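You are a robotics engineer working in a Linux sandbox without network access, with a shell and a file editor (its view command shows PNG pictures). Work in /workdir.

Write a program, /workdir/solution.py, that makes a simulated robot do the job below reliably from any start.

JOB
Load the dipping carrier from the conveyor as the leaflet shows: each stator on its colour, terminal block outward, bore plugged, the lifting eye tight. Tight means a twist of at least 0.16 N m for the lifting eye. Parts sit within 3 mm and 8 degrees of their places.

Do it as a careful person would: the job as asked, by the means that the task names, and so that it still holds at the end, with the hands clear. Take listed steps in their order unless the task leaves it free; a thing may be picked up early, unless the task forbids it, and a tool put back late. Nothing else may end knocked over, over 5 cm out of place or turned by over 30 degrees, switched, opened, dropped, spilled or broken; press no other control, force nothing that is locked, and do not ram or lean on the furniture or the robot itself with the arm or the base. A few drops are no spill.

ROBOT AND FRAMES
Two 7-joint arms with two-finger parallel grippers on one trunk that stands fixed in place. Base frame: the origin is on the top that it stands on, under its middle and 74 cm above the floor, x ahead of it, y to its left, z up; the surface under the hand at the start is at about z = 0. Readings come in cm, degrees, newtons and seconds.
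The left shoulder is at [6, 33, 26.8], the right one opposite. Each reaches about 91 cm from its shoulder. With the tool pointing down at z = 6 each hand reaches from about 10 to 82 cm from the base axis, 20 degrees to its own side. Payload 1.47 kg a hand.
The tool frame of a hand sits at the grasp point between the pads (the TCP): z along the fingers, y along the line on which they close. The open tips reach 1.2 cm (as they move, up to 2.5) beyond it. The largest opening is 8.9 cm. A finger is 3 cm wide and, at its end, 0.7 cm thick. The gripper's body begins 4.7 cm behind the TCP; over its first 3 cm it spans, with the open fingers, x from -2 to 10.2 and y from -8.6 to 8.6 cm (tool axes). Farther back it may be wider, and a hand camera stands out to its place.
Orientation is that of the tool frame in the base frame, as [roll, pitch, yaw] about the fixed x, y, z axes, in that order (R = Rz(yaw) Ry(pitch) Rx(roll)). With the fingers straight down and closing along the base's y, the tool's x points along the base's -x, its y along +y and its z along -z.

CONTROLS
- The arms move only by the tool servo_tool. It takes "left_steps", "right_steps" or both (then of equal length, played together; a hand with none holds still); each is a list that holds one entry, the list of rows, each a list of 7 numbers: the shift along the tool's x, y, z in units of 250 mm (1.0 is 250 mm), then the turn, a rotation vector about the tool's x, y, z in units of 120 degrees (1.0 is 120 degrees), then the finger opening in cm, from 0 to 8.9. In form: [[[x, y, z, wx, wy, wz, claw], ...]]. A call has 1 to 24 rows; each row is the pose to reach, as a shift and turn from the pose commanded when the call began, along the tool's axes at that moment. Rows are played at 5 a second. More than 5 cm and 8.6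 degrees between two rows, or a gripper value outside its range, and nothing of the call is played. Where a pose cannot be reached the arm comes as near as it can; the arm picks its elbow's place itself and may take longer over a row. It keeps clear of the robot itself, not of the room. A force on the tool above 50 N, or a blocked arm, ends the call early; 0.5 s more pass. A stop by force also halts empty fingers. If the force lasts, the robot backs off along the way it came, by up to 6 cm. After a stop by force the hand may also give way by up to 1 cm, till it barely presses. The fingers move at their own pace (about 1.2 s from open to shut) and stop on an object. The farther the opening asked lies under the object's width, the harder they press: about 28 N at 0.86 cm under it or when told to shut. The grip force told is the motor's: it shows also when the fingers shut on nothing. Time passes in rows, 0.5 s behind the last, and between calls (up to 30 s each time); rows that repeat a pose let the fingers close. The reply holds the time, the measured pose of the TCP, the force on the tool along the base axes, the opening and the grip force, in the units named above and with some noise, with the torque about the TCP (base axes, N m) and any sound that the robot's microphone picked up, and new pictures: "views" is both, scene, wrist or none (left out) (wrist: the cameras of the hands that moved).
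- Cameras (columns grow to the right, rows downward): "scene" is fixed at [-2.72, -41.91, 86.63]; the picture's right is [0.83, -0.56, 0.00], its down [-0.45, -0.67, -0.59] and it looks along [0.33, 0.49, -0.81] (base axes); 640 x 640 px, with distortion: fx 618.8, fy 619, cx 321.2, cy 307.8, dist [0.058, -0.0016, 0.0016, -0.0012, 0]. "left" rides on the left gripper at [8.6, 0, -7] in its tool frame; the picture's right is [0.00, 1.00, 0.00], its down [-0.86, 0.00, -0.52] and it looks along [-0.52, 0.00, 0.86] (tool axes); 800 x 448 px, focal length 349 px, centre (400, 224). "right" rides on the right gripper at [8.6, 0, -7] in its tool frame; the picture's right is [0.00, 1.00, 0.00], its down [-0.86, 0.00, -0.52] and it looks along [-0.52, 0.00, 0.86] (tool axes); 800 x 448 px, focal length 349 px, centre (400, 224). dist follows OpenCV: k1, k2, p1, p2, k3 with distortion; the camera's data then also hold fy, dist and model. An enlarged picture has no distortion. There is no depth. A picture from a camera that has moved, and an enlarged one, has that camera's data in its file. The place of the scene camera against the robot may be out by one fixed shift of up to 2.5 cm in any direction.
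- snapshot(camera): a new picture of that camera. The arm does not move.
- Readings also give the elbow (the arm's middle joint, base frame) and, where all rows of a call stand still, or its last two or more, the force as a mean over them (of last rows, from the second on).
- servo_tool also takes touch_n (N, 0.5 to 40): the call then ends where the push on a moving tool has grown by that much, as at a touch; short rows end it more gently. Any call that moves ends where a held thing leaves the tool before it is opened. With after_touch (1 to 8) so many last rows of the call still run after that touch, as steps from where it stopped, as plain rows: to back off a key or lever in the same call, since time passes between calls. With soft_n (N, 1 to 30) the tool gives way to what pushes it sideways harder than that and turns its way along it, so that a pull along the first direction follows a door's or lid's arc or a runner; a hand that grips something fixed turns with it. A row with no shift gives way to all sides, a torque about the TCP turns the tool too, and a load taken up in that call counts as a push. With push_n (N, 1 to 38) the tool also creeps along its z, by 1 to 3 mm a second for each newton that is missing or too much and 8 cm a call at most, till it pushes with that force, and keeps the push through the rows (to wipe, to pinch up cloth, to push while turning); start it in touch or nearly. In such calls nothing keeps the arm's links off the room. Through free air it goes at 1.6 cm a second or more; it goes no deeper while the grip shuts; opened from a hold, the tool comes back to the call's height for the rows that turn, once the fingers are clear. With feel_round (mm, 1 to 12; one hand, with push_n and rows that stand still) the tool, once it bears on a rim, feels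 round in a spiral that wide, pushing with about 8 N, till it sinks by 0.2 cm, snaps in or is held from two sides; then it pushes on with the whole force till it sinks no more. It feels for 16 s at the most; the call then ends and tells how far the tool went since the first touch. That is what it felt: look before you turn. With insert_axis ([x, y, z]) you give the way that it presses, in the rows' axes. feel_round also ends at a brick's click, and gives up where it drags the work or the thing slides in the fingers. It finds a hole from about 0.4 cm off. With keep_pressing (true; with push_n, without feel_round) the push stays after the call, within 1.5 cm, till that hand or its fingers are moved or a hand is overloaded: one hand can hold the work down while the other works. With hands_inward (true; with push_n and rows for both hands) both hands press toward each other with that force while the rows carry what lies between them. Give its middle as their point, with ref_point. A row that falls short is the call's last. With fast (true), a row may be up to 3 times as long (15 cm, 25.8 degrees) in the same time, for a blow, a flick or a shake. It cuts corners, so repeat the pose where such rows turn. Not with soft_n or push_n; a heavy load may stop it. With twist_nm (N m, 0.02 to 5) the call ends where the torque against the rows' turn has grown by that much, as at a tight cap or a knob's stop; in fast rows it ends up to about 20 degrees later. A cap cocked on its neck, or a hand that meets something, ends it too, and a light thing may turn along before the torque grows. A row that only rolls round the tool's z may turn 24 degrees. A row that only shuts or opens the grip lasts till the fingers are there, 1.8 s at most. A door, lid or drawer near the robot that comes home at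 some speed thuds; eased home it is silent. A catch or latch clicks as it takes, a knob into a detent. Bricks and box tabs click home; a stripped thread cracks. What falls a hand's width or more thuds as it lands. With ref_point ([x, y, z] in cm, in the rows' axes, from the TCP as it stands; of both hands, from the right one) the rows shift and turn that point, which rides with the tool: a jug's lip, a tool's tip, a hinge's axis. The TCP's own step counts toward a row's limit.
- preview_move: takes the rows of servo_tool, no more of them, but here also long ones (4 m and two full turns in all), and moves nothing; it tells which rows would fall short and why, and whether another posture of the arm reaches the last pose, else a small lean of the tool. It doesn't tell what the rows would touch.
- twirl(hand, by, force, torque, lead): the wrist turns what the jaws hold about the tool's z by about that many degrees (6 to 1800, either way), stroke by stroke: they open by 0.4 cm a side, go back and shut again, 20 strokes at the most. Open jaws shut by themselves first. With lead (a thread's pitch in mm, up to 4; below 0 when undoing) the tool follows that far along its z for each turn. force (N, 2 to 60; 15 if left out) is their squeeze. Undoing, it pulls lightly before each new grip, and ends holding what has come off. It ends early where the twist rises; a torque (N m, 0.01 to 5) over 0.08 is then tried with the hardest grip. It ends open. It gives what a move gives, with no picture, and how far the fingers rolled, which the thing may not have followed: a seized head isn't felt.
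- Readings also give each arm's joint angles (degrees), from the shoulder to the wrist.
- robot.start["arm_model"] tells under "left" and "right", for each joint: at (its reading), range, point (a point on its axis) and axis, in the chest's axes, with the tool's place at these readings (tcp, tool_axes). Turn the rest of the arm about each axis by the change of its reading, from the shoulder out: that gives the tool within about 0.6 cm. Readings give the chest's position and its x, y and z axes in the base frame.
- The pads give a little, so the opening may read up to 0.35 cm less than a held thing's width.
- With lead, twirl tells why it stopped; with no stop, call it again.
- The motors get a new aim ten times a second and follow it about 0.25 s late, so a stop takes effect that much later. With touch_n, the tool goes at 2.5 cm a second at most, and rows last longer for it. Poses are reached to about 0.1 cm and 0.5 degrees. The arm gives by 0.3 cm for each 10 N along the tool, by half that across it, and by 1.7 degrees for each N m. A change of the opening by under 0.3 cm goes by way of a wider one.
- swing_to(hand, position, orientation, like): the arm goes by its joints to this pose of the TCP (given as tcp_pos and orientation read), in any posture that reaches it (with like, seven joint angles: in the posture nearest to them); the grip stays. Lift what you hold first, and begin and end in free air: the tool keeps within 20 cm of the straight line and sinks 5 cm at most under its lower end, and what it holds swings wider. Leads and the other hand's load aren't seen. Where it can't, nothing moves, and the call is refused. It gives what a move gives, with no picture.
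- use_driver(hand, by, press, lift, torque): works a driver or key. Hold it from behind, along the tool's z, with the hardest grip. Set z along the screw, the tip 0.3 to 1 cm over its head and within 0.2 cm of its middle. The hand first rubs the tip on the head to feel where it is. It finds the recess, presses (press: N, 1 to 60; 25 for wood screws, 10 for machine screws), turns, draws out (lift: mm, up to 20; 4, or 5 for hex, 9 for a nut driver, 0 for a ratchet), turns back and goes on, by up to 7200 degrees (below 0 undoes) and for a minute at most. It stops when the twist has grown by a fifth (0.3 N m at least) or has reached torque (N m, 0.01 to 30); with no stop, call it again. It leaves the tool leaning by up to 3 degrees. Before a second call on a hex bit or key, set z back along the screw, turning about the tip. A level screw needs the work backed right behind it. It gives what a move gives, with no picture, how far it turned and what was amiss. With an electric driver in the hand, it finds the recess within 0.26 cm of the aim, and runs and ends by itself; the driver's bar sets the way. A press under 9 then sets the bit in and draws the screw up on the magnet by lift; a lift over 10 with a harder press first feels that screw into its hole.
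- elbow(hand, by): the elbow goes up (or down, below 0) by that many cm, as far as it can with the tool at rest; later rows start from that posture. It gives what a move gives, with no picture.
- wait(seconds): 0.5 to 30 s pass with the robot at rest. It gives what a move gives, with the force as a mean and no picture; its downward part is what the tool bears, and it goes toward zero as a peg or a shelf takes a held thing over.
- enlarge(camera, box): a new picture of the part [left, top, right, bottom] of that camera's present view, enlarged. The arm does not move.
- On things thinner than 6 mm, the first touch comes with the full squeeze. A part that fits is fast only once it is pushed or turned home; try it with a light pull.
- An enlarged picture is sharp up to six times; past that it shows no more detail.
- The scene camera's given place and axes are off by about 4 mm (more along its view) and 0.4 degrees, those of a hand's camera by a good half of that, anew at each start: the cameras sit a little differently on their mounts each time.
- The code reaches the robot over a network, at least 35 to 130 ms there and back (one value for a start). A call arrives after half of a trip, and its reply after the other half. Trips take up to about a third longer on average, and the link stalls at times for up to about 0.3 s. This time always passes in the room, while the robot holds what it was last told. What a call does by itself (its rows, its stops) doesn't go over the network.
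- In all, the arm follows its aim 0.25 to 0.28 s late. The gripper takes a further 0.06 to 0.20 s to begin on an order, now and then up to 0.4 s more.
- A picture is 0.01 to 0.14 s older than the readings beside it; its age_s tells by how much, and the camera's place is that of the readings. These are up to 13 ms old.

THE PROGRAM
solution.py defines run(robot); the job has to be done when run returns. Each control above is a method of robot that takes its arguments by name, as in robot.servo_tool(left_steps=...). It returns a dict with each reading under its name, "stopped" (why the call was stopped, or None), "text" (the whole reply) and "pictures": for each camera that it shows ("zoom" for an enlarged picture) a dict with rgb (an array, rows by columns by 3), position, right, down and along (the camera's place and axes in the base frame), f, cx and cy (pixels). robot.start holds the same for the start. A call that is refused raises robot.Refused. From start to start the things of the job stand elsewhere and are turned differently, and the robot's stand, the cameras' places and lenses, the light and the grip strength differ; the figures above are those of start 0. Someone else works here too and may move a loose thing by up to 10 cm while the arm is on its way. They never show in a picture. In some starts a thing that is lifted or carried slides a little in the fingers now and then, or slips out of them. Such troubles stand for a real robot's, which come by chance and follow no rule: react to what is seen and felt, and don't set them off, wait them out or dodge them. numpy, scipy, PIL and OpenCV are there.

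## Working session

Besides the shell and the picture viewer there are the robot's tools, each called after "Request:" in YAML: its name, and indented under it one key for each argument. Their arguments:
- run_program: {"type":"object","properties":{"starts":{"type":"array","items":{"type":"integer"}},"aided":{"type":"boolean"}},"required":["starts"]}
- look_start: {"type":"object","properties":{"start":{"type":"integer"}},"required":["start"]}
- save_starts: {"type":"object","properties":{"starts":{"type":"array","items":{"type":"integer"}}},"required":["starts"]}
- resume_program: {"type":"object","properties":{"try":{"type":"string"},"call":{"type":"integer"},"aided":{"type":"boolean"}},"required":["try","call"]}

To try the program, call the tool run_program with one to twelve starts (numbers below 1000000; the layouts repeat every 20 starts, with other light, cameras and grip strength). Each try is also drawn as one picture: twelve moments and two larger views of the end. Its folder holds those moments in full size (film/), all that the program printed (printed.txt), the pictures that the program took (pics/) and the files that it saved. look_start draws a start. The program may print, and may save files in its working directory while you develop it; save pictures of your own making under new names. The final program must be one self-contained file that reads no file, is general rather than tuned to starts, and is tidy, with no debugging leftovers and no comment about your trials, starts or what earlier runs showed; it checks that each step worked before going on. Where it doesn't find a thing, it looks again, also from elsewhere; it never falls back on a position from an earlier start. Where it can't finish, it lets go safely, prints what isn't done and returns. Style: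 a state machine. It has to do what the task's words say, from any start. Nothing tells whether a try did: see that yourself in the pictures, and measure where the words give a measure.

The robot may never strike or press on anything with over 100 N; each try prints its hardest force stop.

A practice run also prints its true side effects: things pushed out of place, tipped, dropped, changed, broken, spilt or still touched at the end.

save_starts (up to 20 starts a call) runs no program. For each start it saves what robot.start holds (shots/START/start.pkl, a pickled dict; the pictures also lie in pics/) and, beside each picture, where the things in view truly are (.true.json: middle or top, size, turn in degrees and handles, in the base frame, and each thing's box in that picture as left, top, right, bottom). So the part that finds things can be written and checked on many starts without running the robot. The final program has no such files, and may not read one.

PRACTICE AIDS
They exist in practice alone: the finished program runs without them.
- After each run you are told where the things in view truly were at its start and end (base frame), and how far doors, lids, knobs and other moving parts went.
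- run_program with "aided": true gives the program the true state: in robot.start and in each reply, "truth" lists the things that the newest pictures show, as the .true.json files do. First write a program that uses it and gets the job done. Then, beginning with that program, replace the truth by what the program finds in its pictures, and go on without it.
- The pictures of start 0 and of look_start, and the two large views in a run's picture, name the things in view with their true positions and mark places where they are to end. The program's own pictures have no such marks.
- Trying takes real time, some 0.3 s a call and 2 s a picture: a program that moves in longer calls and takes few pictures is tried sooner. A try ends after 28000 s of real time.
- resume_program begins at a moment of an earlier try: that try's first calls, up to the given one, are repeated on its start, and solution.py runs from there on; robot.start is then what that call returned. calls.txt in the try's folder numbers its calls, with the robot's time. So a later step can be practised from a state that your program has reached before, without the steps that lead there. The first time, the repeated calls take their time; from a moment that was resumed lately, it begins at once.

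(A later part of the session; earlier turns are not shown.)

Request:
run_program:
  starts: [120,121,122,123,124,125,126,127,128,129]

```text
start 120: the program ran to its end; ended at 609 s after 330 calls; force stops 0; side effects: none; picture: runs/032_start120/film.png
truly, at the start (base frame, cm): blue-banded stator middle [25.0, 16.5, 9.4], turned 90.0 degrees; red-banded stator middle [25.0, 25.4, 9.4], turned -90.0 degrees; green-banded stator middle [25.0, 34.2, 9.4], turned 0.0 degrees; yellow-banded stator middle [25.0, 43.1, 9.4], turned -180.0 degrees; masking plug middle [23.3, -32.2, 3.6], turned -44.0 degrees; masking plug middle [20.1, -24.7, 3.6], turned 164.0 degrees; masking plug middle [32.9, -22.6, 3.6], turned 112.0 degrees; lifting eye middle [12.5, -20.6, 2.8], turned -109.0 degrees; leaflet middle [51.1, -6.1, 13.3], turned -95.0 degrees; small pallet middle [25.0, 16.5, 6.8], turned -90.0 degrees; dipping carrier middle [23.0, -5.0, 5.0], turned -90.0 degrees; small pallet middle [25.0, 25.4, 6.8], turned -90.0 degrees; small pallet middle [25.0, 34.2, 6.8], turned -90.0 degrees
truly, at the end (base frame, cm): blue-banded stator middle [27.7, -9.8, 3.8], turned -45.0 degrees; red-banded stator middle [18.1, -0.2, 3.8], turned 135.0 degrees; green-banded stator middle [27.7, -0.1, 3.8], turned 45.0 degrees; yellow-banded stator middle [18.1, -9.8, 3.8], turned -134.0 degrees; masking plug middle [18.0, -9.8, 4.3], turned 1.0 degrees; masking plug middle [27.7, -9.8, 4.3], turned -86.0 degrees; masking plug middle [27.7, -0.1, 4.3], turned -179.0 degrees; masking plug middle [18.0, -0.2, 4.3], turned -128.0 degrees; lifting eye middle [23.0, -5.0, 11.6], turned -87.0 degrees; small pallet middle [24.9, 43.0, 6.8], turned -90.0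 degrees; small pallet middle [24.8, 34.1, 6.8], turned -90.0 degrees; small pallet middle [25.0, 25.3, 6.8], turned -90.0 degrees
The carrier is loaded.

start 121: the program ran to its end; ended at 835 s after 480 calls; force stops 0; side effects: none; picture: runs/032_start121/film.png
truly, at the start (base frame, cm): blue-banded stator middle [25.0, 26.5, 9.4], turned 90.0 degrees; red-banded stator middle [25.0, 35.3, 9.4], turned -90.0 degrees; green-banded stator middle [25.0, 44.2, 9.4], turned 0.0 degrees; yellow-banded stator middle [25.0, 53.1, 9.4], turned 180.0 degrees; masking plug middle [23.9, -16.0, 3.6], turned 150.0 degrees; masking plug middle [28.4, -9.7, 3.6], turned -179.0 degrees; masking plug middle [24.1, -29.4, 3.6], turned -5.0 degrees; masking plug middle [13.1, -14.7, 3.6], turned 53.0 degrees; lifting eye middle [35.9, -25.6, 2.8], turned -174.0 degrees; leaflet middle [50.7, 4.5, 13.3], turned -86.0 degrees; small pallet middle [25.0, 26.5, 6.8], turned -90.0 degrees; small pallet middle [25.0, 35.3, 6.8], turned -90.0 degrees; dipping carrier middle [23.0, 5.0, 5.0], turned -90.0 degrees; small pallet middle [25.0, 44.2, 6.8], turned -90.0 degrees
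truly, at the end (base frame, cm): blue-banded stator middle [27.9, 0.2, 3.8], turned -45.0 degrees; red-banded stator middle [18.2, 9.7, 3.8], turned 135.0 degrees; green-banded stator middle [27.8, 9.8, 3.8], turned 46.0 degrees; yellow-banded stator middle [18.3, 0.1, 3.8], turned -135.0 degrees; masking plug middle [27.8, 9.8, 4.3], turned 153.0 degrees; masking plug middle [18.1, 9.7, 4.3], turned -101.0 degrees; masking plug middle [27.9, 0.2, 4.3], turned -59.0 degrees; masking plug middle [18.2, 0.1, 4.3], turned 76.0 degrees; lifting eye middle [23.0, 5.0, 11.6], turned -86.0 degrees; small pallet middle [24.9, 53.0, 6.8], turned -90.0 degrees; small pallet middle [25.0, 44.2, 6.8], turned -90.0 degrees; small pallet middle [25.0, 35.4, 6.8], turned -90.0 degrees; small pallet middle [24.9, 26.5, 6.8], turned -90.0 degrees
carry: the red stator has left the fingers
The green stator has slid in the fingers.
The plug has slid in the fingers.
The plug has slid in the fingers.
carry: the plug has left the fingers
carry: the lifting eye has left the fingers
The carrier is loaded.

start 122: the program ran to its end; ended at 596 s after 326 calls; force stops 0; side effects: none; picture: runs/032_start122/film.png
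truly, at the start (base frame, cm): blue-banded stator middle [30.0, 36.5, 9.4], turned 90.0 degrees; red-banded stator middle [30.0, 45.4, 9.4], turned -90.0 degrees; green-banded stator middle [30.0, 54.2, 9.4], turned 0.0 degrees; yellow-banded stator middle [30.0, 63.1, 9.4], turned -180.0 degrees; masking plug middle [22.7, -2.3, 3.6], turned -117.0 degrees; masking plug middle [32.9, -11.8, 3.6], turned -5.0 degrees; masking plug middle [7.1, -14.3, 3.6], turned -34.0 degrees; masking plug middle [36.4, -1.6, 3.6], turned -115.0 degrees; lifting eye middle [18.9, -24.2, 2.8], turned -176.0 degrees; leaflet middle [54.2, 8.1, 13.3], turned -86.0 degrees; small pallet middle [30.0, 36.5, 6.8], turned -90.0 degrees; small pallet middle [30.0, 45.4, 6.8], turned -90.0 degrees; small pallet middle [30.0, 54.2, 6.8], turned -90.0 degrees; dipping carrier middle [28.0, 15.0, 5.0], turned -90.0 degrees; small pallet middle [30.0, 63.1, 6.8], turned -90.0 degrees
truly, at the end (base frame, cm): blue-banded stator middle [32.9, 10.3, 3.8], turned -45.0 degrees; red-banded stator middle [23.3, 19.9, 3.8], turned 136.0 degrees; green-banded stator middle [32.7, 19.8, 3.8], turned 45.0 degrees; yellow-banded stator middle [23.2, 10.3, 3.8], turned -135.0 degrees; masking plug middle [32.7, 19.8, 4.3], turned 0.0 degrees; masking plug middle [23.3, 10.2, 4.3], turned -1.0 degrees; masking plug middle [32.9, 10.3, 4.3], turned 25.0 degrees; masking plug middle [23.3, 19.9, 4.3], turned -115.0 degrees; lifting eye middle [28.0, 15.0, 11.6], turned -87.0 degrees; small pallet middle [30.0, 54.2, 6.8], turned -90.0 degrees; small pallet middle [30.0, 63.1, 6.8], turned -90.0 degrees; small pallet middle [29.9, 45.3, 6.8], turned -90.0 degrees; small pallet middle [29.9, 36.5,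 6.8], turned -90.0 degrees
The carrier is loaded.

start 123: the program ran to its end; ended at 585 s after 310 calls; force stops 0; side effects: none; picture: runs/032_start123/film.png
truly, at the start (base frame, cm): blue-banded stator middle [30.0, 16.5, 9.4], turned 90.0 degrees; red-banded stator middle [30.0, 25.3, 9.4], turned -90.0 degrees; green-banded stator middle [30.0, 34.2, 9.4], turned 0.0 degrees; yellow-banded stator middle [30.0, 43.1, 9.4], turned 180.0 degrees; masking plug middle [26.9, -25.3, 3.6], turned -162.0 degrees; masking plug middle [37.1, -22.2, 3.6], turned 39.0 degrees; masking plug middle [47.9, -37.0, 3.6], turned 116.0 degrees; masking plug middle [20.0, -38.2, 3.6], turned -32.0 degrees; lifting eye middle [27.8, -49.0, 2.8], turned 112.0 degrees; leaflet middle [53.5, -5.2, 13.3], turned -90.0 degrees; dipping carrier middle [28.0, -5.0, 5.0], turned -90.0 degrees; small pallet middle [30.0, 25.3, 6.8], turned -90.0 degrees; small pallet middle [30.0, 34.2, 6.8], turned -90.0 degrees
truly, at the end (base frame, cm): blue-banded stator middle [32.9, -9.9, 3.8], turned -46.0 degrees; red-banded stator middle [23.3, -0.2, 3.8], turned 135.0 degrees; green-banded stator middle [32.8, -0.2, 3.8], turned 45.0 degrees; yellow-banded stator middle [23.2, -9.7, 3.8], turned -135.0 degrees; masking plug middle [32.7, -0.2, 4.3], turned -132.0 degrees; masking plug middle [23.3, -0.2, 4.3], turned 150.0 degrees; masking plug middle [23.1, -9.7, 4.3], turned 173.0 degrees; masking plug middle [32.9, -9.9, 4.3], turned -60.0 degrees; lifting eye middle [28.0, -5.0, 11.6], turned -87.0 degrees; small pallet middle [30.0, 34.2, 6.8], turned -90.0 degrees; small pallet middle [29.9, 25.4, 6.8], turned -90.0 degrees
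The green stator has slid in the fingers.
The carrier is loaded.

start 124: the program ran to its end; ended at 562 s after 307 calls; force stops 0; side effects: none; picture: runs/032_start124/film.png
truly, at the start (base frame, cm): blue-banded stator middle [25.0, 26.5, 9.4], turned 90.0 degrees; red-banded stator middle [25.0, 35.4, 9.4], turned -90.0 degrees; green-banded stator middle [25.0, 44.2, 9.4], turned 0.0 degrees; yellow-banded stator middle [25.0, 53.1, 9.4], turned -180.0 degrees; masking plug middle [27.9, -25.1, 3.6], turned -173.0 degrees; masking plug middle [40.6, -8.9, 3.6], turned 14.0 degrees; masking plug middle [35.2, -16.0, 3.6], turned 119.0 degrees; masking plug middle [13.8, -15.7, 3.6], turned 79.0 degrees; lifting eye middle [1.0, -16.3, 2.8], turned 22.0 degrees; leaflet middle [52.8, 17.8, 13.3], turned -98.0 degrees; small pallet middle [25.0, 26.5, 6.8], turned -90.0 degrees; small pallet middle [25.0, 35.4, 6.8], turned -90.0 degrees; small pallet middle [25.0, 44.2, 6.8], turned -90.0 degrees; dipping carrier middle [23.0, 5.0, 5.0], turned -90.0 degrees; small pallet middle [25.0, 53.1, 6.8], turned -90.0 degrees
truly, at the end (base frame, cm): blue-banded stator middle [27.9, 0.2, 3.8], turned -45.0 degrees; red-banded stator middle [18.3, 9.8, 3.8], turned 136.0 degrees; green-banded stator middle [27.8, 9.7, 3.8], turned 46.0 degrees; yellow-banded stator middle [18.3, 0.3, 3.8], turned -135.0 degrees; masking plug middle [27.9, 0.2, 4.3], turned -56.0 degrees; masking plug middle [18.3, 9.8, 4.3], turned 19.0 degrees; masking plug middle [18.3, 0.3, 4.3], turned 135.0 degrees; masking plug middle [27.8, 9.7, 4.3], turned 61.0 degrees; lifting eye middle [23.0, 5.0, 11.6], turned 95.0 degrees; small pallet middle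 [24.9, 53.0, 6.8], turned -90.0 degrees; small pallet middle [25.0, 44.2, 6.8], turned -90.0 degrees; small pallet middle [25.0, 35.4, 6.8], turned -90.0 degrees; small pallet middle [25.0, 26.5, 6.8], turned -90.0 degrees
The carrier is loaded.

start 125: the program ran to its end; ended at 566 s after 310 calls; force stops 0; side effects: none; picture: runs/032_start125/film.png
truly, at the start (base frame, cm): blue-banded stator middle [30.0, 16.5, 9.4], turned 90.0 degrees; red-banded stator middle [30.0, 25.4, 9.4], turned -90.0 degrees; green-banded stator middle [30.0, 34.2, 9.4], turned 0.0 degrees; yellow-banded stator middle [30.0, 43.1, 9.4], turned -180.0 degrees; masking plug middle [34.5, -26.9, 3.6], turned -37.0 degrees; masking plug middle [20.1, -24.2, 3.6], turned 142.0 degrees; masking plug middle [11.1, 7.5, 3.6], turned -39.0 degrees; masking plug middle [26.3, -38.4, 3.6], turned 162.0 degrees; lifting eye middle [25.9, -24.5, 2.8], turned -59.0 degrees; leaflet middle [56.6, -9.4, 13.3], turned -91.0 degrees; small pallet middle [30.0, 16.5, 6.8], turned -90.0 degrees; small pallet middle [30.0, 25.4, 6.8], turned -90.0 degrees; small pallet middle [30.0, 34.2, 6.8], turned -90.0 degrees; dipping carrier middle [28.0, -5.0, 5.0], turned -90.0 degrees; small pallet middle [30.0, 43.1, 6.8], turned -90.0 degrees
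truly, at the end (base frame, cm): blue-banded stator middle [32.8, -9.9, 3.8], turned -45.0 degrees; red-banded stator middle [23.2, -0.3, 3.8], turned 135.0 degrees; green-banded stator middle [32.8, -0.2, 3.8], turned 45.0 degrees; yellow-banded stator middle [23.3, -9.8, 3.8], turned -135.0 degrees; masking plug middle [23.1, -0.3, 4.3], turned 89.0 degrees; masking plug middle [32.8, -0.2, 4.3], turned 155.0 degrees; masking plug middle [32.9, -9.9, 4.3], turned -165.0 degrees; masking plug middle [23.2, -9.9, 4.3], turned -140.0 degrees; lifting eye middle [28.0, -5.0, 11.6], turned 90.0 degrees; small pallet middle [29.9, 43.0, 6.8], turned -90.0 degrees; small pallet middle [30.0, 34.2, 6.8], turned -90.0 degrees; small pallet middle [30.0, 25.4, 6.8], turned -90.0 degrees
The carrier is loaded.

start 126: the program ran to its end; ended at 797 s after 435 calls; force stops 0; side effects: none; picture: runs/032_start126/film.png
truly, at the start (base frame, cm): blue-banded stator middle [30.0, 16.5, 9.4], turned 90.0 degrees; red-banded stator middle [30.0, 25.4, 9.4], turned -90.0 degrees; green-banded stator middle [30.0, 34.2, 9.4], turned 0.0 degrees; yellow-banded stator middle [30.0, 43.1, 9.4], turned -180.0 degrees; masking plug middle [20.9, -33.1, 3.6], turned -25.0 degrees; masking plug middle [23.2, -24.1, 3.6], turned 87.0 degrees; masking plug middle [32.8, -21.7, 3.6], turned -8.0 degrees; masking plug middle [34.7, -30.0, 3.6], turned -133.0 degrees; lifting eye middle [9.3, -21.1, 2.8], turned 49.0 degrees; small pallet middle [30.0, 16.5, 6.8], turned -90.0 degrees; leaflet middle [53.4, 0.9, 13.3], turned -89.0 degrees; small pallet middle [30.0, 25.4, 6.8], turned -90.0 degrees; dipping carrier middle [28.0, -5.0, 5.0], turned -90.0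 degrees; small pallet middle [30.0, 34.2, 6.8], turned -90.0 degrees; small pallet middle [30.0, 43.1, 6.8], turned -90.0 degrees
truly, at the end (base frame, cm): blue-banded stator middle [32.8, -9.8, 3.8], turned -46.0 degrees; red-banded stator middle [23.1, -0.2, 3.8], turned 135.0 degrees; green-banded stator middle [32.8, -0.1, 3.8], turned 44.0 degrees; yellow-banded stator middle [23.1, -9.7, 3.8], turned -135.0 degrees; masking plug middle [32.9, -9.8, 4.3], turned -31.0 degrees; masking plug middle [32.8, -0.2, 4.3], turned -128.0 degrees; masking plug middle [23.0, -0.2, 4.3], turned 100.0 degrees; masking plug middle [23.1, -9.6, 4.3], turned -99.0 degrees; lifting eye middle [27.9, -5.0, 11.6], turned 92.0 degrees; small pallet middle [29.9, 43.0, 6.8], turned -90.0 degrees; small pallet middle [30.0, 34.2, 6.8], turned -90.0 degrees; small pallet middle [29.9, 25.4, 6.8], turned -90.0 degrees
The blue stator has slid in the fingers.
The red stator has slid in the fingers.
carry: the plug has left the fingers
carry: the plug has left the fingers
The lifting eye has slid in the fingers.
The carrier is loaded.

start 127: the program ran to its end; ended at 589 s after 302 calls; force stops 0; side effects: none; picture: runs/032_start127/film.png
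truly, at the start (base frame, cm): blue-banded stator middle [25.0, 21.5, 9.4], turned 90.0 degrees; red-banded stator middle [25.0, 30.4, 9.4], turned -90.0 degrees; green-banded stator middle [25.0, 39.2, 9.4], turned 0.0 degrees; yellow-banded stator middle [25.0, 48.1, 9.4], turned -180.0 degrees; masking plug middle [4.3, -21.1, 3.6], turned -75.0 degrees; masking plug middle [17.5, -15.1, 3.6], turned -105.0 degrees; masking plug middle [5.7, -12.4, 3.6], turned -143.0 degrees; masking plug middle [25.2, -29.7, 3.6], turned 113.0 degrees; lifting eye middle [21.4, -21.8, 2.8], turned -117.0 degrees; small pallet middle [25.0, 21.5, 6.8], turned -90.0 degrees; leaflet middle [51.3, -6.4, 13.3], turned -77.0 degrees; small pallet middle [25.0, 30.4, 6.8], turned -90.0 degrees; small pallet middle [25.0, 39.2, 6.8], turned -90.0 degrees; dipping carrier middle [23.0, 0.0, 5.0], turned -90.0 degrees; small pallet middle [25.0, 48.1, 6.8], turned -90.0 degrees
truly, at the end (base frame, cm): blue-banded stator middle [27.8, -4.8, 3.8], turned -45.0 degrees; red-banded stator middle [18.3, 4.9, 3.8], turned 135.0 degrees; green-banded stator middle [27.9, 4.8, 3.8], turned 45.0 degrees; yellow-banded stator middle [18.1, -4.7, 3.8], turned -135.0 degrees; masking plug middle [18.3, 4.9, 4.3], turned 141.0 degrees; masking plug middle [27.9, 4.8, 4.3], turned -117.0 degrees; masking plug middle [27.8, -4.8, 4.3], turned -71.0 degrees; masking plug middle [18.1, -4.7, 4.3], turned 146.0 degrees; lifting eye middle [23.0, 0.0, 11.6], turned -86.0 degrees; small pallet middle [24.9, 48.0, 6.8], turned -90.0 degrees; small pallet middle [24.9, 39.2, 6.8], turned -90.0 degrees; small pallet middle [25.0, 30.4, 6.8], turned -90.0 degrees; small pallet middle [25.0, 21.5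, 6.8], turned -90.0 degrees
The carrier is loaded.

start 128: the program ran to its end; ended at 700 s after 373 calls; force stops 0; side effects: none; picture: runs/032_start128/film.png
truly, at the start (base frame, cm): blue-banded stator middle [35.0, 21.5, 9.4], turned 90.0 degrees; red-banded stator middle [35.0, 30.4, 9.4], turned -90.0 degrees; green-banded stator middle [35.0, 39.2, 9.4], turned 0.0 degrees; yellow-banded stator middle [35.0, 48.1, 9.4], turned -180.0 degrees; masking plug middle [34.8, -19.1, 3.6], turned -20.0 degrees; masking plug middle [26.3, -16.6, 3.6], turned -149.0 degrees; masking plug middle [18.0, -30.8, 3.6], turned 126.0 degrees; masking plug middle [18.8, -15.0, 3.6], turned 104.0 degrees; lifting eye middle [35.7, -30.1, 2.8], turned 1.0 degrees; small pallet middle [35.0, 21.5, 6.8], turned -90.0 degrees; small pallet middle [35.0, 30.4, 6.8], turned -90.0 degrees; leaflet middle [64.4, 3.1, 13.3], turned -89.0 degrees; small pallet middle [35.0, 39.2, 6.8], turned -90.0 degrees; dipping carrier middle [33.0, 0.0, 5.0], turned -90.0 degrees; small pallet middle [35.0, 48.1, 6.8], turned -90.0 degrees
truly, at the end (base frame, cm): blue-banded stator middle [37.8, -4.8, 3.8], turned -45.0 degrees; red-banded stator middle [28.1, 4.9, 3.8], turned 134.0 degrees; green-banded stator middle [37.8, 4.9, 3.8], turned 44.0 degrees; yellow-banded stator middle [28.2, -4.7, 3.8], turned -135.0 degrees; masking plug middle [28.0, 4.9, 4.3], turned 86.0 degrees; masking plug middle [37.7, 4.9, 4.3], turned -147.0 degrees; masking plug middle [28.3, -4.7, 4.3], turned 133.0 degrees; masking plug middle [37.9, -4.9, 4.3], turned 2.0 degrees; lifting eye middle [33.0, 0.0, 11.6], turned 94.0 degrees; small pallet middle [35.0,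 48.1, 6.8], turned -90.0 degrees; small pallet middle [35.0, 39.2, 6.8], turned -90.0 degrees; small pallet middle [35.0, 30.4, 6.8], turned -90.0 degrees; small pallet middle [35.0, 21.5, 6.8], turned -90.0 degrees
The blue stator has slid in the fingers.
The green stator has slid in the fingers.
carry: the plug has left the fingers
The carrier is loaded.

start 129: the program ran to its end; ended at 667 s after 353 calls; force stops 0; side effects: none; picture: runs/032_start129/film.png
truly, at the start (base frame, cm): blue-banded stator middle [30.0, 16.5, 9.4], turned 90.0 degrees; red-banded stator middle [30.0, 25.4, 9.4], turned -90.0 degrees; green-banded stator middle [30.0, 34.2, 9.4], turned 0.0 degrees; yellow-banded stator middle [30.0, 43.1, 9.4], turned -180.0 degrees; masking plug middle [24.0, -26.4, 3.6], turned -25.0 degrees; masking plug middle [38.8, -46.2, 3.6], turned 49.0 degrees; masking plug middle [26.2, -35.9, 3.6], turned -2.0 degrees; masking plug middle [44.9, -23.2, 3.6], turned -168.0 degrees; lifting eye middle [3.1, -10.7, 2.8], turned 135.0 degrees; leaflet middle [59.4, -3.6, 13.3], turned -87.0 degrees; small pallet middle [30.0, 16.5, 6.8], turned -90.0 degrees; small pallet middle [30.0, 25.4, 6.8], turned -90.0 degrees; dipping carrier middle [28.0, -5.0, 5.0], turned -90.0 degrees; small pallet middle [30.0, 34.2, 6.8], turned -90.0 degrees; small pallet middle [30.0, 43.1, 6.8], turned -90.0 degrees
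truly, at the end (base frame, cm): blue-banded stator middle [32.8, -10.0, 3.8], turned -46.0 degrees; red-banded stator middle [23.0, -0.3, 3.8], turned 135.0 degrees; green-banded stator middle [32.6, -0.3, 3.8], turned 45.0 degrees; yellow-banded stator middle [23.1, -10.0, 3.8], turned -136.0 degrees; masking plug middle [32.6, -0.3, 4.3], turned 0.0 degrees; masking plug middle [23.2, -10.0, 4.3], turned 120.0 degrees; masking plug middle [32.8, -10.0, 4.3], turned -41.0 degrees; masking plug middle [22.9, -0.2, 4.3], turned -56.0 degrees; lifting eye middle [27.9, -5.1, 11.6], turned -85.0 degrees; small pallet middle [29.9, 43.0, 6.8], turned -90.0 degrees; small pallet middle [30.0, 34.2, 6.8], turned -90.0 degrees; small pallet middle [29.9, 25.4, 6.8], turned -90.0 degrees
The yellow stator has slid in the fingers.
carry: the plug has left the fingers
The carrier is loaded.
```

```bash
cd /workdir && cmp solution.py dev/final_029.py && echo "solution.py is the tested clean file"; F="runs/029_*/printed.txt runs/032_*/printed.txt"; echo drops $(cat $F | grep -c "left the fingers") in $(grep -l "left the fingers" $F | wc -l); echo slides in $(grep -l "has slid" $F | wc -l); echo loaded $(grep -l "is loaded" $F | wc -l); cat $F | grep -v -E "left the fingers|has slid|is loaded" | sort | uniq -c
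```

```text
solution.py is the tested clean file
drops 13 in 7
slides in 9
loaded 20
      1 The green stator has not gone in.
```

View /workdir/runs/032_start121/film.png

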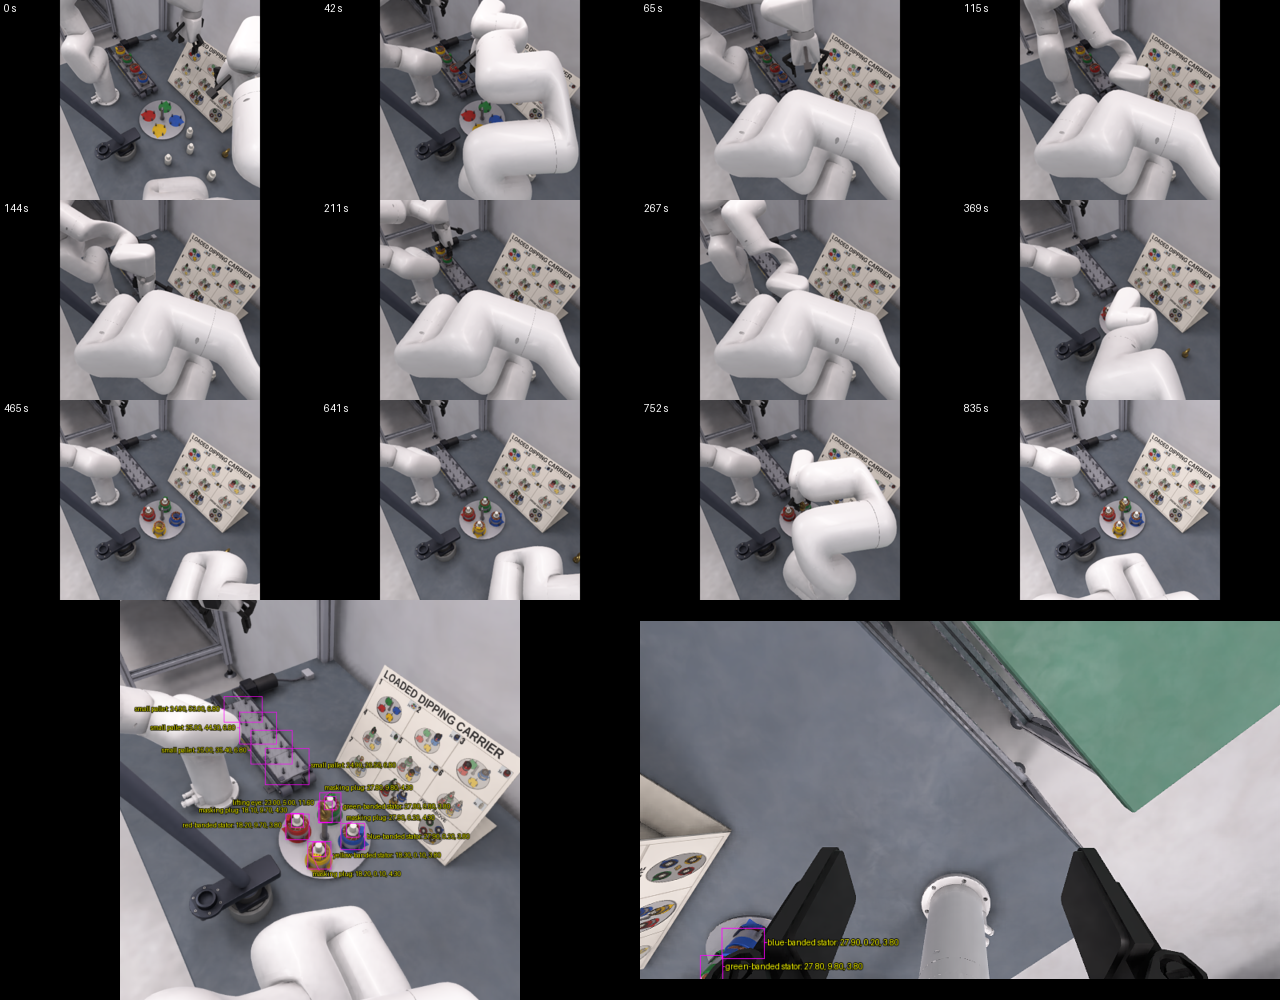

